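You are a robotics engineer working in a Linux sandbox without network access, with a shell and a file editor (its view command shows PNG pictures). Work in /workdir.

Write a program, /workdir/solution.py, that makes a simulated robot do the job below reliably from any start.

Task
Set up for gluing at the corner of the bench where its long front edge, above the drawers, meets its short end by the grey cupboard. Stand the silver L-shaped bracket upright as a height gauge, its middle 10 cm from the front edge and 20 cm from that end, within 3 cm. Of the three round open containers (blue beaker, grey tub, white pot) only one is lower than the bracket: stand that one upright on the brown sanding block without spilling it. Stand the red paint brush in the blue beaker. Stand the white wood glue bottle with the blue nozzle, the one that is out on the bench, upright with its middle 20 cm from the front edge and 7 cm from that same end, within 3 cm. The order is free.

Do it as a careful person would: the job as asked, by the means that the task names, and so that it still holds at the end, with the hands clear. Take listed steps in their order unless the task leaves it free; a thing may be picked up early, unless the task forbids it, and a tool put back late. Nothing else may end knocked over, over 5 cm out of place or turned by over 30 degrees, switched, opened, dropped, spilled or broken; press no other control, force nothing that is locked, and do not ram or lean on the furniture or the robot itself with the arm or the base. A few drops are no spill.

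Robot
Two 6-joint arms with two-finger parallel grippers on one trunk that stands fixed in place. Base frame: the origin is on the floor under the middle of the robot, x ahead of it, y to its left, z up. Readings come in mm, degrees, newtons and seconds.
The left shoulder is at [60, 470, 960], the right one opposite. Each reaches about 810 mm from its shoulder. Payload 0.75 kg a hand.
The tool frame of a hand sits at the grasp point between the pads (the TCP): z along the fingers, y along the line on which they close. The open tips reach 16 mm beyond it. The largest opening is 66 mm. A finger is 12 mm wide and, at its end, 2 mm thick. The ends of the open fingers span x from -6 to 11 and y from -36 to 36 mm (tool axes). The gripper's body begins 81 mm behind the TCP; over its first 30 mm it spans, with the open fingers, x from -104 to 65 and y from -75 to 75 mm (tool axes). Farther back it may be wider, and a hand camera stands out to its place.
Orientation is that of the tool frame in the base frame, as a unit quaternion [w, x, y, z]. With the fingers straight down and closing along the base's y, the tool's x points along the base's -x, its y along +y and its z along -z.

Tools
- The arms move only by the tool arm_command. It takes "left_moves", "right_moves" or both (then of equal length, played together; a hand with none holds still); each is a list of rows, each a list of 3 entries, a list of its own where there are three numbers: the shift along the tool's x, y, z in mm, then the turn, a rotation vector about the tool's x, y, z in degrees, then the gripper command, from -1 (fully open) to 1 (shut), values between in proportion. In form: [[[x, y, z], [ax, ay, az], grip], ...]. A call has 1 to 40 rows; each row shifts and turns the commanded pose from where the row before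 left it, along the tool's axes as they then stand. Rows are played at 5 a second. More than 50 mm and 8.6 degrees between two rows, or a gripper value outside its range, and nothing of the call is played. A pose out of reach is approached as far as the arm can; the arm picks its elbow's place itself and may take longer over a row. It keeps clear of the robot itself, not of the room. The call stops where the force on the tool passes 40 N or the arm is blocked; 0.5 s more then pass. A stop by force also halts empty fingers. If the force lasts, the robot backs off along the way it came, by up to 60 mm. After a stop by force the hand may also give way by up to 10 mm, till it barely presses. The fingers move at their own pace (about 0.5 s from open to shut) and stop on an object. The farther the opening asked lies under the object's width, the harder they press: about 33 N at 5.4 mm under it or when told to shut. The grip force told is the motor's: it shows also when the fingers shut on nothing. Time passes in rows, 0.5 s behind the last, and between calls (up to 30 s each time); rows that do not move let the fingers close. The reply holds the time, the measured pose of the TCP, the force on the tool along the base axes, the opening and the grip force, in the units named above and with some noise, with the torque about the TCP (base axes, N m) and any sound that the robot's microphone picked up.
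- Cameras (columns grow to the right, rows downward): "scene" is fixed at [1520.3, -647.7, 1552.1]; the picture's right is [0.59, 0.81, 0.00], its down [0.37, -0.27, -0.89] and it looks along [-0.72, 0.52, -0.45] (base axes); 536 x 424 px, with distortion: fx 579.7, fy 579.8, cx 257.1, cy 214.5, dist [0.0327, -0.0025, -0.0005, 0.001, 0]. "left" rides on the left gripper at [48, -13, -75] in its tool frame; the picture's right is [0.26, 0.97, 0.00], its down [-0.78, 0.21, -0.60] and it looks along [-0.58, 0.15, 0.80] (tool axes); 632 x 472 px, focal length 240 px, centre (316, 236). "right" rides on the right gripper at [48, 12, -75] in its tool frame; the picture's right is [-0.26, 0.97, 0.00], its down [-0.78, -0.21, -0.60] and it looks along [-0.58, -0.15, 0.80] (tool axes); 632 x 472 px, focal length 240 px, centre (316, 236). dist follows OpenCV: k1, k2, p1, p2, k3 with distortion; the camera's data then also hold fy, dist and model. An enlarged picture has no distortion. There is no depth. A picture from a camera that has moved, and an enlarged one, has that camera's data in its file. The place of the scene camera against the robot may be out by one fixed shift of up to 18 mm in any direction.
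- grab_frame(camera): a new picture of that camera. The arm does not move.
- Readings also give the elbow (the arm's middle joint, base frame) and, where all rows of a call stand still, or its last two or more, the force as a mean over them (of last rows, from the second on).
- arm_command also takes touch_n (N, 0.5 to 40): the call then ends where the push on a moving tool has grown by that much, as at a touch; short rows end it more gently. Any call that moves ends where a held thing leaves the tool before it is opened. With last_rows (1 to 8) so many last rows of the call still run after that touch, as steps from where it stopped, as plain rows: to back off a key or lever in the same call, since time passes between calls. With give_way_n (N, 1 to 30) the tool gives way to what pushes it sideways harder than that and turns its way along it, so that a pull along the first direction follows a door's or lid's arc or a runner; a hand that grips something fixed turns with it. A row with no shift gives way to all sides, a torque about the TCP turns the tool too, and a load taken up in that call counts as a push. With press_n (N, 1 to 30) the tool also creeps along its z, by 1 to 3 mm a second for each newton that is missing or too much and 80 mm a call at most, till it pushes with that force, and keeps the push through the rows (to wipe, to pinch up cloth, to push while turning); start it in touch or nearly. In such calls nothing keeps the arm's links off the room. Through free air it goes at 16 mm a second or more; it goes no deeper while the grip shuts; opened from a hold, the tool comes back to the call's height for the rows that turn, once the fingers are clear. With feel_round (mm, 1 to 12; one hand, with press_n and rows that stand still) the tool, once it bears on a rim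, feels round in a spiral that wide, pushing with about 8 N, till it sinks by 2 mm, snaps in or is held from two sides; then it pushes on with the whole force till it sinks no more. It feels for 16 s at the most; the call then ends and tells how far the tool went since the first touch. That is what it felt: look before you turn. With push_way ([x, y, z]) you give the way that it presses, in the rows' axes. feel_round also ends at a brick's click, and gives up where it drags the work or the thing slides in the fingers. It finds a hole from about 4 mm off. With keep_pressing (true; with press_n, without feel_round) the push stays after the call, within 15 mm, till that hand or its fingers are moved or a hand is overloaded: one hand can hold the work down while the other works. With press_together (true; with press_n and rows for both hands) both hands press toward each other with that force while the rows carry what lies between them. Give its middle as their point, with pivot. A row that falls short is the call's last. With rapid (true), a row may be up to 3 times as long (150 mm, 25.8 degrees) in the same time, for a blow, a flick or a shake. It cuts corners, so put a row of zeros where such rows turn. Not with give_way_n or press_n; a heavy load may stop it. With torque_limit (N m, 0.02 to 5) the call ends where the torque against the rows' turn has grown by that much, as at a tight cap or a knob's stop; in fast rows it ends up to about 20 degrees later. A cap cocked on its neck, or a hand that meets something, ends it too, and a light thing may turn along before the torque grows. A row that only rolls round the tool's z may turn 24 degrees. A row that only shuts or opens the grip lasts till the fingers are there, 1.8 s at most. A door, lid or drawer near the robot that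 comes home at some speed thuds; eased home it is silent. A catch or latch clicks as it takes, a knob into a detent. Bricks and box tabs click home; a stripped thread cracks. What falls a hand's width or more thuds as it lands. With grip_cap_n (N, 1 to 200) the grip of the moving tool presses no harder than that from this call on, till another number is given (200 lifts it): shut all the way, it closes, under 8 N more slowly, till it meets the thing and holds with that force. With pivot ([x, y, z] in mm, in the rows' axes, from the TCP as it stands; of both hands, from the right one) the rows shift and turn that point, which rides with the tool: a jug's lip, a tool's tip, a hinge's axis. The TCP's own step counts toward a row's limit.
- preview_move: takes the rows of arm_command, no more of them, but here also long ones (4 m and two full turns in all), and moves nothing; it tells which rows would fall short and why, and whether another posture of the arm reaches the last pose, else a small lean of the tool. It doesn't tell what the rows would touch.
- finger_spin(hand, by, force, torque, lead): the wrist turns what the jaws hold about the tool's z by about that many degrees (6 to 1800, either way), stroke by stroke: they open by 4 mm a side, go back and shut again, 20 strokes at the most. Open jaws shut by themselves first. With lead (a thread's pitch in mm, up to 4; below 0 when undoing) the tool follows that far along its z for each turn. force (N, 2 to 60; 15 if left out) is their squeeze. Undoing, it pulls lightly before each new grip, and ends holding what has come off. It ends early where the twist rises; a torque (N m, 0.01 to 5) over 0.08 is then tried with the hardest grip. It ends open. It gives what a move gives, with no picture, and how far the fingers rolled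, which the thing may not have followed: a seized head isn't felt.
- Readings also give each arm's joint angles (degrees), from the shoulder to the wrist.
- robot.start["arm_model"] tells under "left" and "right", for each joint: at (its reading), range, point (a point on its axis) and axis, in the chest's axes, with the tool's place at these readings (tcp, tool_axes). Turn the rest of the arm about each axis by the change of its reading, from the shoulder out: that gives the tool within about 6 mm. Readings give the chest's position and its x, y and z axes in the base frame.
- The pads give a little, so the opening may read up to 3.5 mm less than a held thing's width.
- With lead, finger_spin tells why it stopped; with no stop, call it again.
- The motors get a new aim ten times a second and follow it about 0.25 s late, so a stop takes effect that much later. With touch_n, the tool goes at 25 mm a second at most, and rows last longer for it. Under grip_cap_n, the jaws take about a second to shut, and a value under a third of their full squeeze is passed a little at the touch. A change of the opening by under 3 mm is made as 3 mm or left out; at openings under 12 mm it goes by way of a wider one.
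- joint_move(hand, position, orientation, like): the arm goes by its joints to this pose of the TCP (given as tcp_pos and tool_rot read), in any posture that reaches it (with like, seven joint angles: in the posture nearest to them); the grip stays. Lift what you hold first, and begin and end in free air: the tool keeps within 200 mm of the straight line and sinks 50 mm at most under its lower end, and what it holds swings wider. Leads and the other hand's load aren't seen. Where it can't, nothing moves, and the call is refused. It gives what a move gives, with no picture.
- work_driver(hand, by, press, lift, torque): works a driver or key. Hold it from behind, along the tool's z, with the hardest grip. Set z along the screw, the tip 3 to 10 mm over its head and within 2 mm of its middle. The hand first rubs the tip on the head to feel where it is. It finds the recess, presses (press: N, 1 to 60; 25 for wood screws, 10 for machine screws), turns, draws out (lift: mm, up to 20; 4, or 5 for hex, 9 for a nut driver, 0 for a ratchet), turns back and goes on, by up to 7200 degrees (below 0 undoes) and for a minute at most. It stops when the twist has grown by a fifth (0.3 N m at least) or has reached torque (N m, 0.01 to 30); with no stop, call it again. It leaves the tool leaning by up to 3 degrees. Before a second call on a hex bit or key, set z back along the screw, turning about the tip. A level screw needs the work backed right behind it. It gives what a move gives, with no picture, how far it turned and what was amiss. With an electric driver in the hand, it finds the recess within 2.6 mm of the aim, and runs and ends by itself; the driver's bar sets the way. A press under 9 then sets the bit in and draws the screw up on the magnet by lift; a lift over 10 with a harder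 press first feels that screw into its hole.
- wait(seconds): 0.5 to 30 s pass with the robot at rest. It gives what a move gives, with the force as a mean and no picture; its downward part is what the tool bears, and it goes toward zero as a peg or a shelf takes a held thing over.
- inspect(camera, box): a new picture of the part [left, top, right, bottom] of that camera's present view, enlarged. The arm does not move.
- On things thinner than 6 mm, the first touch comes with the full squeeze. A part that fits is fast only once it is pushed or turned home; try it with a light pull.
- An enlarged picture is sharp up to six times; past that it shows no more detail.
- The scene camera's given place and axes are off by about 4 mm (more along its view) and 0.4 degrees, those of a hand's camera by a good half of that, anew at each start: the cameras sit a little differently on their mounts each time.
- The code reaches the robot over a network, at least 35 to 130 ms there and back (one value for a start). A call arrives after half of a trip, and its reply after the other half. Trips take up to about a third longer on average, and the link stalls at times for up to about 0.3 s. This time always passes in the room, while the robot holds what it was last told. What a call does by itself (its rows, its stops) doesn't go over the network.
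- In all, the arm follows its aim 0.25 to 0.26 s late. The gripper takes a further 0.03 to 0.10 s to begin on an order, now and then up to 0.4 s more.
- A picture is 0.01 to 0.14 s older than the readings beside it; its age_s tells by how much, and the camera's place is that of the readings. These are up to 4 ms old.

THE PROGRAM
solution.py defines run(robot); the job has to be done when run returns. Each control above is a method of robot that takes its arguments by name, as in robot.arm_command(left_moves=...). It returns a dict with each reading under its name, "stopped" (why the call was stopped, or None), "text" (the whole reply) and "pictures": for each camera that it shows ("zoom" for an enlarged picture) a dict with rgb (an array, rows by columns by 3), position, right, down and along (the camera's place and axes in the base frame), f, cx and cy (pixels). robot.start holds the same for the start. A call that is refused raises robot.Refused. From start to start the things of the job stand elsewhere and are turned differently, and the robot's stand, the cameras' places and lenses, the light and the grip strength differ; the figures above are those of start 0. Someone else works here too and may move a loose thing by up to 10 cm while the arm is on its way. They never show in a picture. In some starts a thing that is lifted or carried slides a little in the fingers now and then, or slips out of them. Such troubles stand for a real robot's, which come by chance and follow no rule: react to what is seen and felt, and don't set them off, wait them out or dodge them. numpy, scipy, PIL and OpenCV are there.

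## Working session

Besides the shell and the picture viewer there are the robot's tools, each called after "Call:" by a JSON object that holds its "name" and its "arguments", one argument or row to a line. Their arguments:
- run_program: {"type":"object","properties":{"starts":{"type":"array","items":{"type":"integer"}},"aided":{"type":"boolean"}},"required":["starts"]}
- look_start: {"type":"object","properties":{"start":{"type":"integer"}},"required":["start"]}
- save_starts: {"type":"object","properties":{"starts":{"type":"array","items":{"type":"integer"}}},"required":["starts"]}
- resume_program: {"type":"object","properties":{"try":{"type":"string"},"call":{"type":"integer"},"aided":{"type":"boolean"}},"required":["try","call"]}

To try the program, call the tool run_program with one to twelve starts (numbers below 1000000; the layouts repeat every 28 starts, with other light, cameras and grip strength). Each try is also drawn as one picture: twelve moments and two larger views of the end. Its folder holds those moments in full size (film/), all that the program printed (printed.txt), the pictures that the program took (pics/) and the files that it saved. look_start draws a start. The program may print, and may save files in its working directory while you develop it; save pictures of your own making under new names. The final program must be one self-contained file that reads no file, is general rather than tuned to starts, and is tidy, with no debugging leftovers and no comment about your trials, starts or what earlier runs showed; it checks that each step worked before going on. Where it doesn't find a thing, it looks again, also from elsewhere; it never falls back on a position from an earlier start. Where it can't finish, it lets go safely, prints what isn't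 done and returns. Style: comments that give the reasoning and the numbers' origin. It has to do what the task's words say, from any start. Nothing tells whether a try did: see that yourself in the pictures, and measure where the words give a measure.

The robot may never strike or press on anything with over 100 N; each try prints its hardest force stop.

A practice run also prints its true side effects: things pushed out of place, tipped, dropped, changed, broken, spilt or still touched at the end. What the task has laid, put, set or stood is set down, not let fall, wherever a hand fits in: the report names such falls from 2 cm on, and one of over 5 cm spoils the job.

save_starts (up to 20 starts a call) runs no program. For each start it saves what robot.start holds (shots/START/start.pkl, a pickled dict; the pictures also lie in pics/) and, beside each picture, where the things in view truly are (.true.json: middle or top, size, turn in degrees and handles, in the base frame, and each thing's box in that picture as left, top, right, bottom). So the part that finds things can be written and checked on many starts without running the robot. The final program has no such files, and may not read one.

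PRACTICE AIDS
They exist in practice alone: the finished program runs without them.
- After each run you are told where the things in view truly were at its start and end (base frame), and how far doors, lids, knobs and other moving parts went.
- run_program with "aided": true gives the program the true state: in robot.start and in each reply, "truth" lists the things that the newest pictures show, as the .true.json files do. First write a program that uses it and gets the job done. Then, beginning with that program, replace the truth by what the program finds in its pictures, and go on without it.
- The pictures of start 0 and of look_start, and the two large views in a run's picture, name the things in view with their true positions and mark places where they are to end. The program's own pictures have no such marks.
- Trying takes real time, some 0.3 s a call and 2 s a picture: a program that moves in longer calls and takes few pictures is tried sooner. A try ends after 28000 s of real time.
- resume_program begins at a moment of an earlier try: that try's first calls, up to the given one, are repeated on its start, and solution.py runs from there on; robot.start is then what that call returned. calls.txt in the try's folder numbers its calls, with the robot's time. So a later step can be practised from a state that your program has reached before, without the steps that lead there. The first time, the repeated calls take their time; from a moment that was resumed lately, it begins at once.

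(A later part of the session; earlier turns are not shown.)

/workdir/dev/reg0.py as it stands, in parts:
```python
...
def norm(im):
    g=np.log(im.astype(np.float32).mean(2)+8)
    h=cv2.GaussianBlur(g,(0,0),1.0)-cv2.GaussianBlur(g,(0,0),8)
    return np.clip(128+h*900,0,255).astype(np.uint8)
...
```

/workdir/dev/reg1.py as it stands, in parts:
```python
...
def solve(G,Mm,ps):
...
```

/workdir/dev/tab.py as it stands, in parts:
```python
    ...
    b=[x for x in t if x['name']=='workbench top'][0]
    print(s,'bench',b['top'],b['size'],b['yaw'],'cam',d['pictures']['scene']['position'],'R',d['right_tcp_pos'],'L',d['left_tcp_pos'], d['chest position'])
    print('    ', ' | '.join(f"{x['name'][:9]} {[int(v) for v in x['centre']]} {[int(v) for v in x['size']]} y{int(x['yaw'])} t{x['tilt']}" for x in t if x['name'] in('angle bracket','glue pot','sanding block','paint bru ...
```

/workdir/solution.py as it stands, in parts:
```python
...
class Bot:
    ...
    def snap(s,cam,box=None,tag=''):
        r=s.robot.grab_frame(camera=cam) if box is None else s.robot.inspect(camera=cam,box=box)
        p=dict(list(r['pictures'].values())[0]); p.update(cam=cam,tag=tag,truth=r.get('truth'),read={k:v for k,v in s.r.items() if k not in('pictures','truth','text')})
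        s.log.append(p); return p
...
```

```bash
cd /workdir
mkdir -p src; cat > src/a_geom.py <<'E'
import cv2
import numpy as np
from scipy import ndimage
from scipy.optimize import least_squares
from scipy.spatial.transform import Rotation

# Units are mm and degrees, in the base frame. A pose is a 4 x 4 matrix.

BENCH = 850.0  # height of the bench top
UP = np.array([0.0, 0.0, 1.0])


class Trouble(Exception):
    """A step did not work; the caller looks afresh and tries again."""


# ---------------------------------------------------------------- geometry

def spin(axis, degrees):
    """Pose (or array of poses) that turns about axis 0, 1 or 2."""
    a = np.radians(np.asarray(degrees, float))
    i, j = (axis + 1) % 3, (axis + 2) % 3
    pose = np.tile(np.eye(4), a.shape + (1, 1))
    pose[..., i, i] = pose[..., j, j] = np.cos(a)
    pose[..., j, i] = np.sin(a)
    pose[..., i, j] = -np.sin(a)
    return pose


def shift(x=0.0, y=0.0, z=0.0):
    """Pose (or array of poses) that only shifts."""
    x, y, z = np.broadcast_arrays(x, y, z)
    pose = np.tile(np.eye(4), x.shape + (1, 1))
    pose[..., 0, 3], pose[..., 1, 3], pose[..., 2, 3] = x, y, z
    return pose


def screw(twist):
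    """Pose from a shift and a rotation vector."""
    pose = shift(*twist[:3])
    pose[:3, :3] = Rotation.from_rotvec(twist[3:], degrees=True).as_matrix()
    return pose


def twist_between(a, b):
    """Shift and rotation vector from pose a to pose b, along a's axes."""
    step = np.linalg.solve(a, b)
    return np.r_[step[:3, 3], Rotation.from_matrix(step[:3, :3]).as_rotvec(degrees=True)]


def carry(pose, points):
    """Points (n x 3) given in a pose's frame, in the base frame."""
    return np.asarray(points) @ np.swapaxes(pose[..., :3, :3], -1, -2) + pose[..., None, :3, 3]


def flat(x, y, yaw=0.0, z=BENCH):
    """Pose of a thing that stands or lies level."""
    return shift(x, y, z) @ spin(2, yaw)


def pointing(heading, tilt, roll=0.0):
    """Fingers down, swung up by tilt toward heading; at roll 0 the camera is underneath."""
    return spin(2, heading) @ spin(1, 180.0 - np.asarray(tilt, float)) @ spin(2, roll)


def bearing(vector):
    return np.degrees(np.arctan2(vector[..., 1], vector[..., 0]))


def wrap(degrees):
    return (degrees + 180.0) % 360.0 - 180.0


def grid(*ranges):
    """Every combination of the given values, as one flat array for each range."""
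    return [g.ravel() for g in np.meshgrid(*ranges, indexing="ij")]


class Chain:
    """Kinematics of one arm. The lengths follow from robot.start["arm_model"]."""

    UPPER, CRANK, FORE, HAND = 305.94, 11.31, 300.0, 200.0

    def __init__(self, side, start):
        self.sign = 1.0 if side == "right" else -1.0  # the left arm's joints are mirrored
        self.shoulder = np.add(start["arm_model"][side]["point"][1], start["chest position"])

    def frames(self, q):
        """A frame on each of the six joints, then the tool's."""
        q = np.asarray(q, float)
        base = shift(*self.shoulder) @ spin(2, self.sign * q[..., 0])
        upper = base @ spin(1, q[..., 1] + self.CRANK)
        fore = upper @ shift(z=self.UPPER) @ spin(1, q[..., 2] - self.CRANK)
        rolled = fore @ shift(z=self.FORE) @ spin(2, self.sign * q[..., 3])
        hand = rolled @ spin(1, q[..., 4])
        tool = hand @ spin(2, self.sign * q[..., 5]) @ shift(z=self.HAND)
        return base, upper, fore, rolled, hand, tool

    def tool(self, q):
        return self.frames(q)[-1]

    def jacobian(self, q):
        """The tool's shift and turn, along the base axes, for one degree of each joint."""
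        frames = self.frames(q)
        columns = []
        for frame, k in zip(frames, (2, 1, 1, 2, 1, 2)):
            axis = frame[:3, k] * (self.sign if k == 2 else 1.0)
            columns.append(np.r_[np.radians(np.cross(axis, frames[-1][:3, 3] - frame[:3, 3])), axis])
        return np.array(columns).T

    def joints(self, pose):
        """Joint angles with the elbow up and the wrist bent forward; NaN out of reach."""
        wrist = pose[..., :3, 3] - self.HAND * pose[..., :3, 2] - self.shoulder
        out, high = np.hypot(wrist[..., 0], wrist[..., 1]), wrist[..., 2]
        cosine = (out**2 + high**2 - self.UPPER**2 - self.FORE**2) / (2 * self.UPPER * self.FORE)
        bend = np.arccos(np.where(abs(cosine) <= 1, cosine, np.nan))
        lean = np.degrees(np.arctan2(out, high) - np.arctan2(
            self.FORE * np.sin(bend), self.UPPER + self.FORE * np.cos(bend)))
        bend = np.degrees(bend)
        rest = spin(1, -lean - bend) @ spin(2, -bearing(wrist)) @ pose
        return np.stack([self.sign * bearing(wrist), lean - self.CRANK, bend + self.CRANK,
                         self.sign * bearing(rest[..., :3, 2]),
                         np.degrees(np.arccos(np.clip(rest[..., 2, 2], -1, 1))),
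                         self.sign * np.degrees(np.arctan2(rest[..., 2, 1], -rest[..., 2, 0]))], -1)

    def loads(self, q):
        """Gravity's torque on shoulder, elbow and wrist, in parts of a typical one."""
        _, _, fore, _, hand, tool = self.frames(q)
        elbow, wrist, tip = (np.linalg.norm(f[:2, 3] - self.shoulder[:2]) for f in (fore, hand, tool))
        arm, forearm, fingers = elbow / 300, (wrist - elbow) / 300, (tip - wrist) / 200
        return np.array([0.55 * arm + 0.54 * forearm + 0.1 * fingers,
                         0.85 * forearm + 0.15 * fingers, np.hypot(*tool[:2, 2])])
E
cat > dev/ba.py <<'E'
import sys,pickle,time
exec(open('src/a_geom.py').read())
np.set_printoptions(suppress=True,linewidth=200,precision=2)
START=pickle.load(open('shots/0/start.pkl','rb'))
CH={h:Chain(h,START) for h in('left','right')}
RES=0.8;X0,Y0=200,-420;N=(875,1050)
def campose(p):
    T=np.eye(4);T[:3,:3]=np.array([p['right'],p['down'],p['along']]).T;T[:3,3]=p['position']
    u,_,v=np.linalg.svd(T[:3,:3]);T[:3,:3]=u@v;return T
class Shot:
    def __init__(s,tiles):
        s.tiles=tiles;p=tiles[0];s.cam=p['cam'];s.read=campose(p);s.pose=s.read.copy();s.own=np.zeros(6)
        if s.cam!='scene':
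            a=np.array(p['read'][s.cam+'_joint angles'])[[0,1,3,4,5,6]];s.q=a;s.ch=CH[s.cam];s.F=np.array(p['read'][s.cam+'_force'])
    def rect(s,z=BENCH):
        out=np.zeros((N[1],N[0],3),np.uint8)
        E=np.linalg.inv(s.pose)[:3]@np.array([[RES,0,X0],[0,RES,Y0],[0,0,z],[0,0,1]])
        for p in s.tiles:
            H=np.array([[p['f'],0,p['cx']-.5],[0,p['f'],p['cy']-.5],[0,0,1]])@E
            im=cv2.warpPerspective(p['rgb'],H,N,flags=cv2.INTER_LINEAR|cv2.WARP_INVERSE_MAP)
            m=cv2.warpPerspective(np.full(p['rgb'].shape[:2],255,np.uint8),H,N,flags=cv2.INTER_LINEAR|cv2.WARP_INVERSE_MAP)==255
            out[m]=im[m]
        yy,xx=np.ogrid[:N[1],:N[0]];dep=E[2,0]*xx+E[2,1]*yy+E[2,2]
        out[dep<=0]=0
        if s.cam!='scene': out[np.hypot(X0+xx*RES-s.pose[0,3],Y0+yy*RES-s.pose[1,3])>1.7*(s.pose[2,3]-z)]=0
        return out
    def grain(s):
        im=s.rect();f=cv2.GaussianBlur(im.astype(np.float32),(0,0),2)+4
        a=np.log(f[...,0]/f[...,1]);b=np.log(f[...,1]/f[...,2]);l=np.log(f.mean(2))
        m=(a>.1)&(a<.45)&(b>.12)&(b<.55)&(l>3.6)
        a0,b0=np.median(a[m]),np.median(b[m])
        m=cv2.erode(((abs(a-a0)<.09)&(abs(b-b0)<.12)&(l>3.6)).astype(np.uint8),np.ones((7,7))).astype(np.float32)
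        g=np.log(im.astype(np.float32).mean(2)+8)
        B=lambda x,s:cv2.GaussianBlur(x*m,(0,0),s)/(cv2.GaussianBlur(m,(0,0),s)+1e-3)
        h=(B(g,1.0)-B(g,4))*m
        s.G=np.clip(h/(np.sqrt(B(h*h,8))+2e-3),-2,2);s.M=m;s.Gpose=s.pose.copy()
def match(a,b,rad,step=32):
    W=24;out=[];both=cv2.blur(a.M*b.M,(2*W,2*W))
    for y in range(W+rad,N[1]-W-rad,step):
        for x in range(W+rad,N[0]-W-rad,step):
            if both[y,x]<.7:continue
            r=cv2.matchTemplate(b.G[y-W-rad:y+W+rad,x-W-rad:x+W+rad],a.G[y-W:y+W,x-W:x+W],cv2.TM_CCOEFF_NORMED)
            _,v,_,(i,j)=cv2.minMaxLoc(r)
            if v>.4 and 0<i<2*rad and 0<j<2*rad:
                n=r[j-1:j+2,i-1:i+2];g=np.array([n[1,2]-n[1,0],n[2,1]-n[0,1]])/2;c=(n[2,2]+n[0,0]-n[0,2]-n[2,0])/4
                H=np.array([[n[1,2]+n[1,0]-2*v,c],[c,n[2,1]+n[0,1]-2*v]])
                if np.linalg.det(H)<=0:continue
                d=-np.linalg.solve(H,g)
                if abs(d).max()<1.5:out.append((x,y,x+i-rad+d[0],y+j-rad+d[1]))
    o=np.array(out).reshape(-1,4)
    ray=lambda s,p:carry(np.linalg.inv(s.Gpose),np.c_[X0+p[:,0]*RES,Y0+p[:,1]*RES,np.full(len(p),BENCH)])
    return a,b,ray(a,o[:,:2]),ray(b,o[:,2:])
NP=15+6
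PRI=np.r_[[2,2,2,4,3,4],[.7,.7,.7],[2,2,3,.3,.3,.3],[1e-3]*6]
def place(s,th):
    # returns pose and jacobian of the camera twist (about the camera, base axes) wrt arm parameters
    if s.cam=='scene':
        s.pose=s.read.copy();A=None
    else:
        t=th[s.cam];ld=s.ch.loads(s.q);q=s.q+t[:6];q[[1,2,4]]+=t[6:9]*ld*[1,1,np.cos(np.radians(s.q[3]))]
        T=s.ch.tool(q);s.pose=screw(t[15:21])@T@np.linalg.solve(s.ch.tool(s.q),s.read)@screw(t[9:15])
        J=s.ch.jacobian(q);J[:3]+=np.radians(np.cross(J[3:].T,s.pose[:3,3]-T[:3,3]).T)
        R=s.pose[:3,:3];Bs=np.eye(6);Bs[:3,3:]=np.radians(np.cross(np.eye(3),s.pose[:3,3]).T)
        A=np.c_[J,J[:,[1,2,4]]*ld*[1,1,np.cos(np.radians(s.q[3]))],np.kron(np.eye(2),R),Bs]
    c=s.pose[:3,3].copy();s.pose=shift(*c)@screw(s.own)@shift(*-c)@s.pose
    return A
def hit(s,ray):
    D=ray@s.pose[:3,:3].T;v=D*((BENCH-s.pose[2,3])/D[:,2:]);
    S=np.zeros((len(v),3,6));S[:,:,:3]=np.eye(3);S[:,:,3:]=np.radians(np.cross(np.eye(3)[None],v[:,None])).transpose(0,2,1)
    return s.pose[:2,3]+v[:,:2],S[:,:2]-(D[:,:2]/D[:,2:])[:,:,None]*S[:,2:],s.pose[2,3]-BENCH
def adjust(shots,ties,th,scales,own=(1,.2),pri=PRI):
    n=len(shots);idx={id(s):i for i,s in enumerate(shots)}
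    for sc in scales:
        A=np.zeros((6*n,2*NP+6*n));A[:,2*NP:]=np.eye(6*n)
        for i,s in enumerate(shots):
            a=place(s,th)
            if a is not None:k=NP*(s.cam=='right');A[6*i:6*i+6,k:k+NP]=a
        H=np.zeros((6*n,6*n));g=np.zeros(6*n);E=[]
        for a,b,ra,rb in ties:
            if not len(ra):continue
            Xa,Ja,ha=hit(a,ra);Xb,Jb,hb=hit(b,rb);r=Xa-Xb;J=np.concatenate([Ja,-Jb],2);J[:,:,[2,8]]-=r[:,:,None]/(ha+hb)
            e=(r*r).sum(1);E.append(e);w=1/(1+e/sc**2)**2/max(sc,.7)**2
            k=np.r_[6*idx[id(a)]+np.arange(6),6*idx[id(b)]+np.arange(6)]
            H[np.ix_(k,k)]+=np.einsum('n,nij,nik->jk',w,J,J);g[k]+=np.einsum('n,nij,ni->j',w,J,r)
        x=np.r_[th['left'],th['right'],np.concatenate([s.own for s in shots])]
        sd=np.r_[pri,pri,np.concatenate([[10]*3+[.4]*3 if s.cam=='scene' else [own[0]]*3+[own[1]]*3 for s in shots])]
        x=x-np.linalg.solve(A.T@H@A+np.diag(sd**-2.),A.T@g+x/sd**2)
        th['left'],th['right']=x[:NP],x[NP:2*NP]
        for i,s in enumerate(shots):s.own=x[2*NP+6*i:][:6]
    for s in shots:place(s,th)
    E=np.sqrt(np.concatenate(E));return len(E),np.median(E),(E<1).mean()
def load(d):
    L=pickle.load(open(d+'/log.pkl','rb'))
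    sc=[p for p in L if p['cam']=='scene'];o=[p for p in L if p['cam']!='scene']
    return Shot(sc),[Shot(o[i:i+3]) for i in range(0,len(o),3)],L[0]['truth']
if __name__=='__main__':
    S,shots,truth=load(sys.argv[1]);th={h:np.zeros(NP) for h in CH};t=time.time()
    S.grain()
    for s in shots:s.grain()
    ties=[match(s,S,50,48) for s in shots];print(adjust([S]+shots,ties,th,[20,10,10,5,3,2,1,1]),time.time()-t)
    for s in [S]+shots:s.grain()
    ties=[match(s,S,8) for s in shots]
    for i,a in enumerate(shots):
        ov=[(a.M[::8,::8]*b.M[::8,::8]).sum()*(np.linalg.norm(a.pose[:3,3]-b.pose[:3,3])>60) for b in shots]
        for j in np.argsort(ov)[-4:]:ties.append(match(a,shots[j],8))
    print(adjust([S]+shots,ties,th,[3,2,1,1,.7,.7],own=(3,1)),time.time()-t)
    for s in [S]+shots:s.G=s.M=None;s.tiles=None
    pickle.dump((S,shots,ties,th,truth),open(sys.argv[1]+'/ba.pkl','wb'))
    print('scene',S.own)
    for h in th:print(h,th[h][:15]);print(' rms own',np.sqrt(np.mean([s.own**2 for s in shots if s.cam==h],0)))
E
for s in 1 6 13; do python3 dev/ba.py runs/007_start$s; done
```

```text
(794, np.float64(0.5012151367519135), np.float64(0.6435768261964736)) 7.334609508514404
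(6166, np.float64(0.1661804460803794), np.float64(0.8162504054492378)) 19.7210853099823
scene [-13.94  -9.29  -7.26  -0.33  -0.24   0.28]
left [ 1.34  0.04 -0.22  2.72 -0.83  1.32 -0.18  0.02  0.19  0.26  0.6  -0.32  0.18 -0.04 -0.05]
 rms own [1.3  1.19 1.1  0.38 0.48 0.47]
right [ 1.03  0.29 -0.41 -1.27  1.51 -0.41  0.04 -0.04  0.06 -0.97  0.41  1.36  0.15 -0.01  0.01]
 rms own [0.53 0.45 0.38 0.13 0.14 0.09]
(1204, np.float64(0.36445838905924166), np.float64(0.8629568106312292)) 7.187926769256592
(15424, np.float64(0.13252130881686525), np.float64(0.8787603734439834)) 19.61792278289795
scene [ -5.56 -14.32  -3.62  -0.3    0.33  -0.5 ]
left [-0.28 -0.3   0.94  2.47 -2.98  1.55 -0.05  0.09 -0.07  1.13 -1.58 -1.06  0.07  0.02 -0.02]
 rms own [0.33 0.37 0.45 0.08 0.09 0.07]
right [-0.33  0.18 -0.28 -0.57  0.99  1.38 -0.03 -0.02  0.05  1.49  0.13 -2.85 -0.04  0.06  0.02]
 rms own [0.37 0.49 0.37 0.06 0.09 0.09]
(1045, np.float64(0.4407236889394758), np.float64(0.8296650717703349)) 6.840937852859497
(16049, np.float64(0.14746615076274455), np.float64(0.9120194404635803)) 18.90381407737732
scene [ 9.21 -5.81 -9.85 -0.06 -0.14 -0.17]
left [ 0.87  0.02  0.46 -2.65 -0.83  3.85 -0.02  0.05  0.   -1.66  0.56  1.53 -0.01  0.02  0.03]
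 rms own [0.33 0.25 0.49 0.05 0.08 0.05]
right [-0.8   0.18 -0.49  2.33  0.45  2.65  0.02 -0.03  0.02 -0.06  0.43 -3.35  0.11 -0.03 -0.  ]
 rms own [0.28 0.31 0.42 0.06 0.07 0.04]
```

```bash
cd /workdir
cat > dev/design.py <<'E'
exec(open('dev/ba.py').read().split("if __name__")[0])
rng=np.random.default_rng(0)
PTS=np.array([[0,36,16],[0,-36,16],[0,75,-80],[0,-75,-80],[60,0,-70],[-115,0,-95]])
def Jp(ch,q,P):
    J=ch.jacobian(q);T=ch.tool(q);J[:3]+=np.radians(np.cross(J[3:].T,P-T[:3,3]).T);return J
def gauge(P):
    G=np.zeros((6,4));G[0,0]=G[1,1]=1;d=P-[500,0,850];G[:3,2]=np.radians(np.cross(UP,d));G[5,2]=1;G[:3,3]=d/100;return G
def row(h,q):
    ch=CH[h];T=ch.tool(q);C=carry(T,[[48,12*ch.sign,-75]])[0];A=np.zeros((6,28));k=12*(h=='right')
    A[:,k:k+6]=Jp(ch,q,C);A[:,k+6:k+12]=np.kron(np.eye(2),T[:3,:3]);A[:,24:]=gauge(C);return A/np.array([.6]*3+[.12]*3)[:,None]
def trow(h,T):
    ch=CH[h];q=ch.joints(T);A=np.zeros((6,28));k=12*(h=='right');A[:,k:k+6]=ch.jacobian(q);A[:,24:]=gauge(T[:3,3]);return A[:3]
pri=np.r_[[1.2,.7,.8,2.5,2,2.5,1.5,1.5,2.5,.25,.25,.25]*2,100,100,10,10]
tasks=[trow('left',shift(*p)@pointing(*o)) for p,o in (((430,130,890),(-42,0,0)),((430,130,890),(-42,0,90)),((510,230,900),(-28,45,0)),((480,-30,900),(-50,45,0)),((640,190,990),(-25,55,0)),((580,80,1000),(-37,55,170)))]+[trow('right',shift(*p)@pointing(*o)) for p,o in (((640,-200,860),(25,25,60)),((640,-200,860),(25,25,-60)))]
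def score(H):
    C=np.linalg.inv(H);return np.array([np.sqrt(np.diag(A@C@A.T)) for A in tasks])
cands={}
for h in CH:
    c=[]
    while len(c)<1500:
        x,y=(rng.integers(30,62)*10,rng.integers(0,36)*10) if h=='left' else (rng.integers(30,62)*10,rng.integers(-38,2)*10)
        o=(rng.integers(-18,18)*10,rng.integers(0,6)*10,rng.integers(-18,18)*10)
        T=shift(x,y,1080)@pointing(*o);q=CH[h].joints(T)
        if not(q[2]>48 and abs(q[3])<65 and 25<q[4]<118 and abs(q[5])<160):continue
        if carry(T,PTS)[:,2].min()<1058:continue
        C=carry(T,[[48,0,-75]])[0];d=T[:3,:3]@[-.25,0,.97];X=C+d*(850-C[2])/d[2]
        if d[2]>-.85 or np.linalg.norm(X[:2]-([520,110] if h=='left' else [570,-130]))>100:continue
        c.append((x,y,o,q,row(h,q)))
    cands[h]=c
for n in (4,6):
    sel=[(h,cands[h][i]) for h in CH for i in range(n)]
    for it in range(3):
        for i,(h,_) in enumerate(sel):
            H=np.diag(pri**-2.)+sum(c[4].T@c[4] for j,(_,c) in enumerate(sel) if j!=i)
            sel[i]=(h,min(cands[h],key=lambda c:(score(H+c[4].T@c[4])**2).sum()))
    H=np.diag(pri**-2.)+sum(c[4].T@c[4] for _,c in sel);print(score(H).T);print(np.sqrt(np.diag(np.linalg.inv(H))))
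    for h,c in sorted(sel,key=lambda e:(e[0],e[1][3][5])):print(h,int(c[0]),int(c[1]),[int(v) for v in c[2]],c[3].round())
E
python3 dev/design.py
```

```text
[[0.38 0.38 0.54 0.46 0.48 0.4  0.37 0.37]
 [0.36 0.36 0.41 0.5  0.46 0.44 0.4  0.4 ]
 [0.46 0.46 0.44 0.53 0.58 0.6  0.55 0.55]]
[0.07 0.13 0.22 0.06 0.12 0.26 0.34 0.37 0.81 0.06 0.06 0.25 0.08 0.14 0.24 0.06 0.12 0.26 0.35 0.37 0.85 0.06 0.06 0.25 0.47 0.6  0.06 0.17]
left 300 80 [20, 40, -160] [  75.   18.   71.  -40.   94. -107.]
left 480 230 [-60, 10, 10] [ 28.  20.  59.   5.  92. -42.]
left 400 120 [20, 10, -40] [ 50.  26.  51. -10. 100. 108.]
left 520 340 [-80, 40, 160] [  0.  15.  75.  40.  83. 118.]
right 350 -50 [-10, 40, 160] [  70.   23.   63.  -39.   86. -120.]
right 530 -290 [60, 10, 10] [ 18.  26.  50.   7.  97. -30.]
right 450 -170 [-10, 10, 50] [41. 24. 53. -8. 97. 99.]
right 600 -340 [70, 40, -160] [  1.  29.  53.  37.  83. 131.]
[[0.32 0.32 0.42 0.4  0.37 0.32 0.31 0.31]
 [0.29 0.29 0.33 0.4  0.38 0.36 0.33 0.33]
 [0.38 0.38 0.35 0.44 0.47 0.48 0.43 0.43]]
[0.06 0.11 0.17 0.05 0.09 0.26 0.3  0.33 0.63 0.05 0.05 0.25 0.06 0.11 0.18 0.05 0.09 0.26 0.32 0.33 0.66 0.05 0.05 0.25 0.39 0.5  0.05 0.14]
left 410 110 [30, 40, -160] [  61.   27.   57.  -40.   95. -113.]
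left 300 80 [20, 40, -160] [  75.   18.   71.  -40.   94. -107.]
left 480 230 [-60, 10, 10] [ 28.  20.  59.   5.  92. -42.]
left 490 350 [-90, 40, -160] [-1. 14. 77. 40. 90. 69.]
left 390 130 [30, 10, 0] [ 50.  23.  54. -10. 101.  78.]
left 550 280 [-70, 40, 160] [  9.  18.  70.  36.  73. 134.]
right 350 -50 [-10, 40, 160] [  70.   23.   63.  -39.   86. -120.]
right 420 -140 [-30, 40, 160] [  58.   22.   65.  -40.   91. -114.]
right 530 -290 [60, 10, 10] [ 18.  26.  50.   7.  97. -30.]
right 430 -150 [-20, 10, 20] [45. 25. 51. -9. 99. 83.]
right 600 -340 [70, 40, -160] [  1.  29.  53.  37.  83. 131.]
right 600 -340 [70, 40, -160] [  1.  29.  53.  37.  83. 131.]
```

```bash
cd /workdir; python3 - <<'E'
import re
s=open('src/a_geom.py').read()
s=s[:s.index("    def loads(self, q):")]+'''    def lead(self, q, way):
        """How far each joint's aim must run ahead to move it that way (+1 or -1) against friction.

        Measured as aim minus reading over random moves. The shoulder's friction grows with
        the reach and, with the sag, puts the tool up to 25 mm low when it lifts.
        """
        _, _, fore, _, hand, tool = self.frames(q)
        elbow, wrist, tip = (np.linalg.norm(f[:2, 3] - self.shoulder[:2]) for f in (fore, hand, tool))
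        load = 1.5 * elbow / 300 + 1.45 * (wrist - elbow) / 300 + 0.25 * (tip - wrist) / 200
        return np.where(way > 0, [0.14, -0.2 * load, 0.0, 0.15, 0.2, 0.18],
                        [-0.14, -0.95 * load, -0.65, -0.15, -0.2, -0.18])

    @staticmethod
    def strain(q):
        """0 in an easy posture, growing near a limit, infinite where the arm should not go.

        The limits keep some degrees off the joints' ends, off the straight wrist (which would
        whirl) and off the straight elbow (where friction reads as a force near the 40 N stop).
        """
        q = np.asarray(q)
        low, high = np.array([-80, -50, 27, -150, 14, -168]), np.array([100, 66, 150, 150, 121, 168])
        room = np.minimum(q - low, high - q) / [10, 8, 28, 40, 14, 15]
        with np.errstate(invalid="ignore"):
            return np.where((room >= 0).all(-1), (np.clip(1 - room, 0, 1) ** 2).sum(-1), np.inf)
'''
open('src/a_geom.py','w').write(s)
E
cat > src/b_arm.py <<'E'


# ---------------------------------------------------------------- the arms

OPEN = 66.0  # widest opening
TIP = 16.0  # the finger tips lie this far beyond the TCP


def hand_balls(opening):
    """Balls (x, y, z, radius; tool frame) that cover a hand. The first 18 are the fingers.

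    The sizes come from the robot's description and from side views of a hand.
    """
    balls = [(x, side * (opening / 2 + y), z, r) for side in (-1, 1)
             for xs, y, z, r in (((-4, 4), 1.5, 13.5, 2.5), ((-6, 6), 5.5, -1, 5), ((-11, 11), 12, -20, 8),
                                 ((-17, 17), 18, -44, 11), ((0,), 19, -62, 17)) for x in xs]
    balls += [(x, y, -90, 17) for x in (-10, 10) for y in (-60, -20, 20, 60)]  # rail
    balls += [(48, y, -79, 15) for y in (-12, 12)]  # camera
    balls += [(-90, y, -115, 27) for y in (-8, 8)] + [(-50, 0, -120, 18)]  # box across from it
    balls += [(-12, 0, -120, 32), (0, 0, -160, 36), (0, 0, -200, 38)]  # motor and wrist
    return np.array(balls, float)


def placed(pose, balls):
    """Balls given in a pose's frame (or in each of many), in the base frame."""
    centres = carry(pose, balls[:, :3])
    return np.concatenate([centres, np.broadcast_to(balls[:, 3:], centres.shape[:-1] + (1,))], -1)


class Arm:
    """One arm, moved along paths of true joint angles.

    The readings are off by a fixed angle at each joint, and the camera sits a little off its
    mount. `error` holds those twelve numbers; Eyes works them out from pictures.
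    """

    def __init__(self, link, side):
        self.link, self.side = link, side
        self.chain = Chain(side, link.state)
        self.error = np.zeros(12)
        self.asked = OPEN  # the opening last ordered
        self.load = np.zeros((0, 4))  # balls that cover what the hand holds, in the tool frame
        self.forget_aim()

    def forget_aim(self):
        """The aim is never told: take it to lie in the middle of each joint's friction."""
        self.way = np.zeros(6)
        self.aim = self.reading() + self.lead(self.reading(), self.way)

    def lead(self, q, way):
        """Friction lead for a way between -1 and 1."""
        ahead, back = self.chain.lead(q, np.ones(6)), self.chain.lead(q, -np.ones(6))
        return (ahead + back) / 2 + way * (ahead - back) / 2

    def reading(self):
        """Joint angles as read; the TCP reading refines their 0.1 degree steps."""
        q = np.delete(self.link.state[self.side + "_joint angles"], 2)
        miss = self.link.state[self.side + "_tcp_pos"] - self.chain.tool(q)[:3, 3]
        return q + np.linalg.lstsq(self.chain.jacobian(q)[:3], miss, rcond=0.15)[0]

    @property
    def q(self):
        return self.reading() + self.error[:6]

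    @property
    def pose(self):
        return self.chain.tool(self.q)

    @property
    def opening(self):
        return self.link.state[self.side + "_grip_width"]

    def balls(self):
        """Balls that cover hand and forearm, in the base frame."""
        fore = self.chain.frames(self.q)[2]
        forearm = np.array([(0, 0, z, 36) for z in range(0, 300, 50)], float)
        return np.vstack([placed(self.pose, hand_balls(self.opening)), placed(fore, forearm)])

    def play(self, rows, **options):
        for first in range(0, len(rows), 40):
            self.link.state = self.link.robot.arm_command(
                **{self.side + "_moves": rows[first:first + 40]}, **options)
            if self.link.state["stopped"]:
                self.forget_aim()
                raise Trouble(f"{self.side} arm stopped: {self.link.state['stopped']}")

    def row(self, twist=np.zeros(6)):
        return [twist[:3].tolist(), twist[3:].tolist(), float(1 - 2 * self.asked / OPEN)]

    def set_jaws(self, opening, **options):
        self.asked = opening
        self.play([self.row(), self.row()], **options)

    def drive(self, points, eagerness=1.0):
        """One row for each set of joint angles, with the aim leading by each joint's friction."""
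        q = self.q
        origin = self.aim - q - self.lead(q, self.way)
        turning = q.copy()  # where each joint was farthest along its present way
        rows = []
        for point in points:
            turns = (abs(point - turning) > 0.07) & ((point - turning) * self.way <= 0)
            self.way = np.where(turns, np.sign(point - turning) * eagerness, self.way)
            turning = np.where((point - turning) * self.way > 0, point, turning)
            aim = origin + point + self.lead(point, self.way)
            size = twist_between(self.chain.tool(self.aim), self.chain.tool(aim))
            parts = int(max(np.linalg.norm(size[:3]) / 47, np.linalg.norm(size[3:]) / 8)) + 1  # row limits
            poses = self.chain.tool(np.linspace(self.aim, aim, parts + 1))
            rows += [self.row(twist_between(a, b)) for a, b in zip(poses, poses[1:])]
            self.aim = aim
        self.play(rows)

    def follow(self, path, pace=30.0):
        """Run a path of joint angles, easing in and out, at up to `pace` mm a row."""
        path = np.vstack([self.q, path])
        # The length is that of the part of the hand which goes farthest, so turns count too.
        marks = carry(self.chain.tool(path), [(0, 0, 0), (0, 0, -200), (-170, 0, -90), (0, 170, -90)])
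        along = np.r_[0, np.cumsum(np.linalg.norm(np.diff(marks, axis=0), axis=2).max(1) + 1e-6)]
        count = max(2, int(np.ceil(along[-1] / pace * np.pi / 2)))
        at = along[-1] * (1 - np.cos(np.pi * np.arange(1, count + 1) / count)) / 2
        self.drive(np.array([np.interp(at, along, column) for column in path.T]).T)

    def settle(self, pose, within=1.5, tries=4):
        """Nudge the joints till the tool is at the pose. Returns how far off it still is."""
        q = self.chain.joints(pose)
        for attempt in range(tries + 1):
            miss = twist_between(self.pose, pose)
            off = np.linalg.norm(miss[:3])
            if attempt == tries or off <= within and np.linalg.norm(miss[3:]) < 1.5:
                return off
            self.drive([q], eagerness=0.7)  # rather short than past: a second turn would hunt

    def line(self, start, goal):
        """Joint angles along the straight way between two poses."""
        twist = twist_between(start, goal)
        count = int(max(np.linalg.norm(twist[:3]) / 8, np.linalg.norm(twist[3:]) / 4)) + 1
        return self.chain.joints(np.array([start @ screw(twist * k / count) for k in range(1, count + 1)]))

    def slide(self, goal, pace=12.0):
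        """Go straight to a pose nearby."""
        path = self.line(self.pose, goal)
        if not np.isfinite(path).all() or abs(np.diff(np.vstack([self.q, path]), axis=0)).max() > 45:
            raise Trouble(f"the {self.side} arm cannot go straight there")
        self.follow(path, pace)


class Link:
    """The robot and its newest readings."""

    def __init__(self, robot):
        self.robot, self.state = robot, robot.start
E
cat > src/c_eyes.py <<'E'


# ---------------------------------------------------------------- pictures and calibration

class Sheet:
    """A square-on map of a level plane: `size` mm round a middle, `pitch` mm a pixel."""

    def __init__(self, middle, size, pitch):
        self.pitch = pitch
        self.corner = np.asarray(middle[:2], float) - np.divide(size, 2)
        self.shape = tuple(np.broadcast_to(np.divide(size, pitch), 2).astype(int)[::-1])

    def place(self, column, row):
        return self.corner + self.pitch * np.stack([column, row], -1)

    def pixel(self, xy):
        return (np.asarray(xy)[..., :2] - self.corner) / self.pitch

    def distance(self, xy):
        """Each pixel's distance from a place."""
        rows, columns = np.ogrid[:self.shape[0], :self.shape[1]]
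        column, row = self.pixel(xy)
        return self.pitch * np.hypot(columns - column, rows - row)


WORK = (560.0, 0.0), (760, 920)  # middle and size of the area that the arms reach over the bench


def blur(image, sigma):
    return cv2.GaussianBlur(image, (0, 0), sigma)


class View:
    """What one hand's camera shows from one place: the whole picture and enlarged parts."""

    def __init__(self, arm, picture):
        self.arm, self.q, self.opening = arm, arm.reading(), arm.opening
        self.told = shift(*picture["position"])
        u, _, v = np.linalg.svd(np.array([picture[k] for k in ("right", "down", "along")]).T)
        self.told[:3, :3] = u @ v
        self.own = np.zeros(6)  # what the arm's errors leave unexplained in this one view
        self.pictures = []
        self.locate()
        self.add(picture)

    def locate(self):
        """Work out the camera's true pose; returns its derivative by the arm's twelve errors."""
        chain, error = self.arm.chain, self.arm.error
        self.tool = chain.tool(self.q + error[:6])
        self.pose = self.tool @ np.linalg.solve(chain.tool(self.q), self.told) @ screw(error[6:])
        slope = chain.jacobian(self.q + error[:6])
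        slope[:3] += np.radians(np.cross(slope[3:].T, self.pose[:3, 3] - self.tool[:3, 3]).T)
        slope = np.hstack([slope, np.kron(np.eye(2), self.pose[:3, :3])])
        self.pose[:3, :3] = screw(self.own)[:3, :3] @ self.pose[:3, :3]
        self.pose[:3, 3] += self.own[:3]
        return slope

    def add(self, picture):
        """Keep a picture as log colour, with the hand's own fingers marked as unseen."""
        lens = np.array([[picture["f"], 0, picture["cx"] - 0.5], [0, picture["f"], picture["cy"] - 0.5], [0, 0, 1]])
        seen = np.full(picture["rgb"].shape[:2], 255, np.uint8)
        to_camera = np.linalg.solve(self.pose, self.tool)
        for side in (-1, 1):
            # A finger's outline from side views, with about 2 mm to spare.
            corners = [(x * wide, side * (self.opening / 2 + y), z) for x in (-1, 1) for wide, ys, z in (
                (8, (-2, 4), 18), (21, (2, 22), -22), (30, (5, 32), -45), (25, (6, 32), -62)) for y in ys]
            points = carry(to_camera, corners)
            pixels = points @ lens.T / np.maximum(points[:, 2:], 2.0)
            cv2.fillConvexPoly(seen, cv2.convexHull(pixels[:, :2].astype(np.int32)), 0)
        self.pictures.append((lens, np.dstack([picture["rgb"], seen])))

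    def project(self, points, lens=None):
        """Pixels of base-frame points in the whole picture, or under another lens."""
        lens = self.pictures[0][0] if lens is None else lens
        points = (np.asarray(points) - self.pose[:3, 3]) @ self.pose[:3, :3] @ lens.T
        return points[..., :2] / np.maximum(points[..., 2:], 1.0)

    def flatten(self, sheet, z):
        """The view laid onto the level plane at height z: log colour, and where it is seen."""
        to_camera = np.linalg.inv(self.pose)[:3] @ np.array(
            [[sheet.pitch, 0, sheet.corner[0]], [0, sheet.pitch, sheet.corner[1]], [0, 0, z], [0, 0, 1]])
        rows, columns = np.ogrid[:sheet.shape[0], :sheet.shape[1]]
        usable = to_camera[2, 0] * columns + to_camera[2, 1] * rows + to_camera[2, 2] > 0
        usable &= sheet.distance(self.pose[:2, 3]) < 2.0 * (self.pose[2, 3] - z)  # flatter is all smear
        colour, seen = np.zeros(sheet.shape + (3,), np.uint8), np.zeros(sheet.shape, bool)
        for lens, image in self.pictures:  # the sharper ones come last
            laid = cv2.warpPerspective(image, lens @ to_camera, sheet.shape[::-1],
                                       flags=cv2.INTER_LINEAR | cv2.WARP_INVERSE_MAP)
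            here = (laid[..., 3] == 255) & usable
            np.copyto(colour, laid[..., :3], where=here[..., None])
            seen |= here
        return np.log(colour.astype(np.float32) + 8), seen

    def read_grain(self):
        """Note the wood's colour in this light, and its grain as a pattern of even contrast."""
        colour, seen = self.flatten(GRAIN, BENCH)
        soft = blur(colour, 2)
        red, yellow, light = soft[..., 0] - soft[..., 1], soft[..., 1] - soft[..., 2], soft.mean(2)
        # Anything beige first, wide enough for every colour cast; then what is near its median.
        beige = seen & (red > 0.08) & (red < 0.45) & (yellow > 0.1) & (yellow < 0.55) & (light > 3.7)
        self.wood = np.median(soft[beige], axis=0) if beige.sum() > 500 else np.log([180.0, 150.0, 110.0])
        wood = seen & (light > 3.7) & (abs(red - self.wood[0] + self.wood[1]) < 0.09) & (
            abs(yellow - self.wood[1] + self.wood[2]) < 0.12)
        wood = cv2.erode(wood.astype(np.uint8), np.ones((7, 7))).astype(np.float32)

        def mean(image, sigma):
            return blur(image * wood, sigma) / (blur(wood, sigma) + 1e-3)

        grain = (mean(colour.mean(2), 1) - mean(colour.mean(2), 4)) * wood
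        self.grain = np.clip(grain / (np.sqrt(mean(grain**2, 8)) + 2e-3), -2, 2)
        self.on_wood, self.grain_pose = wood > 0, self.pose.copy()

    def meet_bench(self, rays):
        """Where rays (camera frame) meet the bench, and the derivative by the camera's pose."""
        rays = rays @ self.pose[:3, :3].T
        rays = rays * (BENCH - self.pose[2, 3]) / rays[:, 2:]
        moves = np.concatenate([np.tile(np.eye(3), (len(rays), 1, 1)),
                                np.radians(np.cross(np.eye(3), rays[:, None])).transpose(0, 2, 1)], 2)
        return self.pose[:2, 3] + rays[:, :2], moves[:, :2] - (rays[:, :2] / rays[:, 2:])[..., None] * moves[:, 2:]


GRAIN = Sheet(*WORK, 0.8)  # the grain's streaks are 1 to 2 mm wide


def tie(a, b, reach, step=36):
    """Spots of wood grain that two views share, as rays of each; sought within `reach` mm."""
    half, reach = 24, int(reach / GRAIN.pitch)
    shared = cv2.blur((a.on_wood & b.on_wood).astype(np.float32), (2 * half, 2 * half))
    edge, found = half + reach, []
    for row in range(edge, GRAIN.shape[0] - edge, step):
        for column in range(edge, GRAIN.shape[1] - edge, step):
            if shared[row, column] < 0.7:
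                continue
            fit = cv2.matchTemplate(b.grain[row - edge:row + edge, column - edge:column + edge],
                                    a.grain[row - half:row + half, column - half:column + half],
                                    cv2.TM_CCOEFF_NORMED)
            _, peak, _, (i, j) = cv2.minMaxLoc(fit)
            if peak < 0.4 or not (0 < i < 2 * reach and 0 < j < 2 * reach):
                continue
            n = fit[j - 1:j + 2, i - 1:i + 2]  # a paraboloid through these gives the fraction of a pixel
            skew = (n[2, 2] + n[0, 0] - n[0, 2] - n[2, 0]) / 4
            curve = np.array([[n[1, 2] + n[1, 0] - 2 * peak, skew], [skew, n[2, 1] + n[0, 1] - 2 * peak]])
            if np.linalg.det(curve) > 1e-9:
                di, dj = np.linalg.solve(curve, [(n[1, 0] - n[1, 2]) / 2, (n[0, 1] - n[2, 1]) / 2])
                if max(abs(di), abs(dj)) < 1.5:
                    found.append((column, row, column + i - reach + di, row + j - reach + dj))
    found = np.reshape(found, (-1, 4))
    rays = [carry(np.linalg.inv(view.grain_pose), np.c_[GRAIN.place(*pixels.T), np.full(len(found), BENCH)])
            for view, pixels in ((a, found[:, :2]), (b, found[:, 2:]))]
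    return a, b, rays[0], rays[1]


class Eyes:
    """Takes views, and keeps the arms' errors fitted so that all views agree on the bench top."""

    # Expected size of each joint's error, of the mount's, and of one view's own (mm, degrees).
    ARM_SPREAD = [1.5, 0.8, 1.0, 3.0, 2.5, 3.0, 1.5, 1.5, 2.5, 0.25, 0.25, 0.25]
    OWN_SPREAD = [0.5, 0.5, 0.5, 0.1, 0.1, 0.1]

    def __init__(self, link, arms):
        self.link, self.arms = link, arms
        self.survey, self.views, self.ties = [], [], []

    def shoot(self, arm, boxes):
        view = View(arm, self.link.robot.grab_frame(camera=arm.side)["pictures"][arm.side])
        for box in boxes:
            view.add(self.link.robot.inspect(camera=arm.side, box=box)["pictures"]["zoom"])
        return view

    def partners(self, view, others, count):
        """The views that share most wood with it. From 60 mm apart the floor no longer matches."""
        shared = [(view.on_wood[::8, ::8] & other.on_wood[::8, ::8]).sum()
                  * (np.linalg.norm(view.pose[:3, 3] - other.pose[:3, 3]) > 60) for other in others]
        return [others[k] for k in np.argsort(shared)[::-1][:count] if shared[k]]

    def adjust(self, tolerances):
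        """Gauss-Newton steps on all errors; ties off by more than each tolerance count little."""
        count, own = len(self.views), 12 * len(self.arms)
        spread = np.r_[self.ARM_SPREAD * len(self.arms), self.OWN_SPREAD * count]
        index = {view: 6 * k + np.arange(6) for k, view in enumerate(self.views)}
        for tolerance in tolerances:
            chain = np.hstack([np.zeros((6 * count, own)), np.eye(6 * count)])
            for view in self.views:
                chain[index[view], 12 * self.arms.index(view.arm):][:, :0] = 0
                first = 12 * self.arms.index(view.arm)
                chain[index[view], first:first + 12] = view.locate()
            curve, slope, agreeing = np.zeros((6 * count, 6 * count)), np.zeros(6 * count), dict.fromkeys(self.views, 0)
            for a, b, rays_a, rays_b in self.ties:
                (at_a, by_a), (at_b, by_b) = a.meet_bench(rays_a), b.meet_bench(rays_b)
                miss, by = at_a - at_b, np.concatenate([by_a, -by_b], 2)
                # Misses count in parts of the cameras' height, or lowering both would seem a gain.
                by[:, :, [2, 8]] -= miss[..., None] / (a.pose[2, 3] + b.pose[2, 3] - 2 * BENCH)
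                square = (miss**2).sum(1)
                weight = (tolerance / (tolerance**2 + square)) ** 2
                both = np.r_[index[a], index[b]]
                curve[np.ix_(both, both)] += np.einsum("n,nij,nik->jk", weight, by, by)
                slope[both] += np.einsum("n,nij,ni->j", weight, by, miss)
                for view in (a, b):
                    agreeing[view] += int((square < 1).sum())
            now = np.concatenate([arm.error for arm in self.arms] + [view.own for view in self.views])
            now -= np.linalg.solve(chain.T @ curve @ chain + np.diag(spread**-2), chain.T @ slope + now / spread**2)
            for k, arm in enumerate(self.arms):
                arm.error = now[12 * k:12 * k + 12]
            for view in self.views:
                view.own = now[own + index[view]]
        for view in self.views:
            view.locate()
        return agreeing

    def calibrate(self, views):
        """Fit from scratch: a wide search first (6 degrees at 400 mm is 42 mm), then a close one."""
        self.survey, self.views = list(views), list(views)
        for reach, step, tolerances in ((48, 44, (20, 20, 10, 10, 5, 5, 3, 2, 1)), (7, 32, (3, 2, 1, 1, 0.7))):
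            for view in views:
                view.read_grain()
            pairs = {frozenset((view, other)) for view in views for arm in self.arms
                     for other in self.partners(view, [v for v in views if v.arm is arm], 2)}
            self.ties = [tie(*sorted(pair, key=views.index), reach, step) for pair in pairs]
            agreeing = self.adjust(tolerances)
        return agreeing
E
sed -i '/chain\[index\[view\], 12 \* self.arms.index(view.arm):\]\[:, :0\] = 0/d' src/c_eyes.py
cat > dev/run_survey.py <<'E'

import pickle,time
SURVEY={'left':[(430,170,-40,10,0),(400,120,20,10,-40),(520,340,-80,40,160),(480,230,-60,10,10),(300,80,20,40,-160)],
        'right':[(500,-270,25,10,0),(450,-170,-10,10,50),(600,-340,70,40,-160),(530,-290,60,10,10),(350,-50,-10,40,160)]}
def run(robot):
    link=Link(robot);arms=[Arm(link,s) for s in('left','right')];eyes=Eyes(link,arms);log=[]
    def go(arm,q):
        for up in np.arange(0,40,4.):
            path=np.linspace(arm.q,q,30);path[:,1]-=up*np.sin(np.linspace(0,np.pi,30))
            b=placed(arm.chain.tool(path),hand_balls(66))
            if (b[...,2]-b[...,3]).min()>1050:break
        arm.follow(path,40);T=arm.chain.tool(q);e=twist_between(arm.pose,T)
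        off=arm.settle(T,1.5) if 1 else 0
        print(arm.side,up,e.round(1),round(off,1),link.state['clock'])
    park={a:a.chain.joints(shift(300,a.chain.shoulder[1],1160)@pointing(0,0)) for a in arms}
    for a in arms:go(a,park[a])
    for a in arms:
        for x,y,*o in SURVEY[a.side]:
            go(a,a.chain.joints(shift(x,y,1082)@pointing(*o)))
            pics=[robot.grab_frame(camera=a.side)['pictures'][a.side]]+[robot.inspect(camera=a.side,box=b)['pictures']['zoom'] for b in([158,150,474,386],[20,0,336,236],[296,0,612,236])]
            log.append((a.side,{k:v for k,v in link.state.items() if k not in('pictures','truth','text')},pics))
        go(a,park[a])
    truth={t['name']:t for t in robot.grab_frame(camera='scene')['truth']}
    pickle.dump((log,truth),open('survey.pkl','wb'))
E
cat src/a_geom.py src/b_arm.py src/c_eyes.py dev/run_survey.py > solution.py
```

```text
(no output)
```

Call:
{"name": "run_program", "arguments": {
  "starts": [1],
  "aided": true
}}

```text
start 1: the program ran to its end; ended at 104 s after 78 calls; force stops 0; side effects: none; picture: runs/008_start1/film.png
truly, at the start (base frame, mm): angle bracket middle [508.0, 230.0, 880.0], turned -46.0 degrees; workbench top top [1168.0, -317.0, 850.0], turned -135.0 degrees; glue pot middle [438.0, 139.0, 870.0], turned 51.0 degrees; sanding block middle [307.0, 48.0, 865.0], turned 58.0 degrees; paint brush middle [577.0, -170.0, 857.0], turned 170.0 degrees; water beaker middle [614.0, 89.0, 890.0], turned 25.0 degrees; glue bottle middle [605.0, 217.0, 937.0], turned 65.0 degrees; glue tub middle [629.0, -35.0, 893.0], turned -135.0 degrees; drawer box right wheel middle [416.0, 506.0, 842.0], turned to 0.0 degrees (shut 0.0, open 360.0)
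truly, at the end (base frame, mm): angle bracket middle [508.0, 230.0, 880.0], turned -46.0 degrees; workbench top top [1168.0, -317.0, 850.0], turned -135.0 degrees; glue pot middle [438.0, 139.0, 870.0], turned 51.0 degrees; sanding block middle [307.0, 48.0, 865.0], turned 58.0 degrees; paint brush middle [577.0, -170.0, 857.0], turned 170.0 degrees; water beaker middle [614.0, 89.0, 890.0], turned 25.0 degrees; glue bottle middle [605.0, 217.0, 937.0], turned 65.0 degrees; drawer box right wheel middle [416.0, 506.0, 842.0], turned to 0.0 degrees (shut 0.0, open 360.0); frontless drawer box middle [424.0, 707.0, 863.0], turned -135.0 degrees
truly, parts that move: drawer box right wheel turns from 0 (shut) to 360 (open) degrees: 0 at the start, 0 to 0 on the way, 0 at the end; mirror panel turns from 0 (shut) to 50 (open) degrees: 0 at the start, 0 to 0 on the way, 0 at the end; left bench drawer slides from 0 (shut) to 380 (open) mm: 0 at the start, 0 to 0 on the way, 0 at the end
left 0.0 [ 2.2  2.5 -1.5  0.1 -0.6 -0.2] 0.7 3.8
right 0.0 [ 0.6 -1.3 -0.9  0.  -0.4  0.1] 0.5 8.7
left 0.0 [-2.1 -4.   3.7 -0.   0.2  0.1] 0.7 13.6
left 0.0 [-0.3 -0.2  0.3  0.  -0.1  0.2] 0.5 19.0
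left 4.0 [ 1.9  2.  -3.3  0.2  0.5 -0.2] 1.2 25.1
left 4.0 [-1.2  2.   6.9  0.3  0.5  0. ] 0.5 35.9
left 4.0 [ 0.5 -1.3 -1.4 -0.3  0.8  0.1] 0.8 44.8
left 0.0 [-0.3  1.3  3.6  0.6  0.5 -0.5] 1.4 55.5
right 0.0 [-0.9  1.  -2.9 -0.1 -0.8  0. ] 1.2 61.3
right 0.0 [ 2.1  1.2  5.   0.6 -0.3  0.1] 0.2 66.5
right 4.0 [ 0.1 -0.4  0.3  0.7  0.2  0.1] 0.5 71.5
right 4.0 [ 0.5 -1.3 -0.6  0.4 -0.1 -0. ] 1.0 83.9
right 4.0 [-1.8 -2.2  3.7 -0.7  0.  -0.6] 1.2 92.3
right 0.0 [ 1.8  0.6  0.7 -0.6 -0.1  0.3] 0.8 103.6
```

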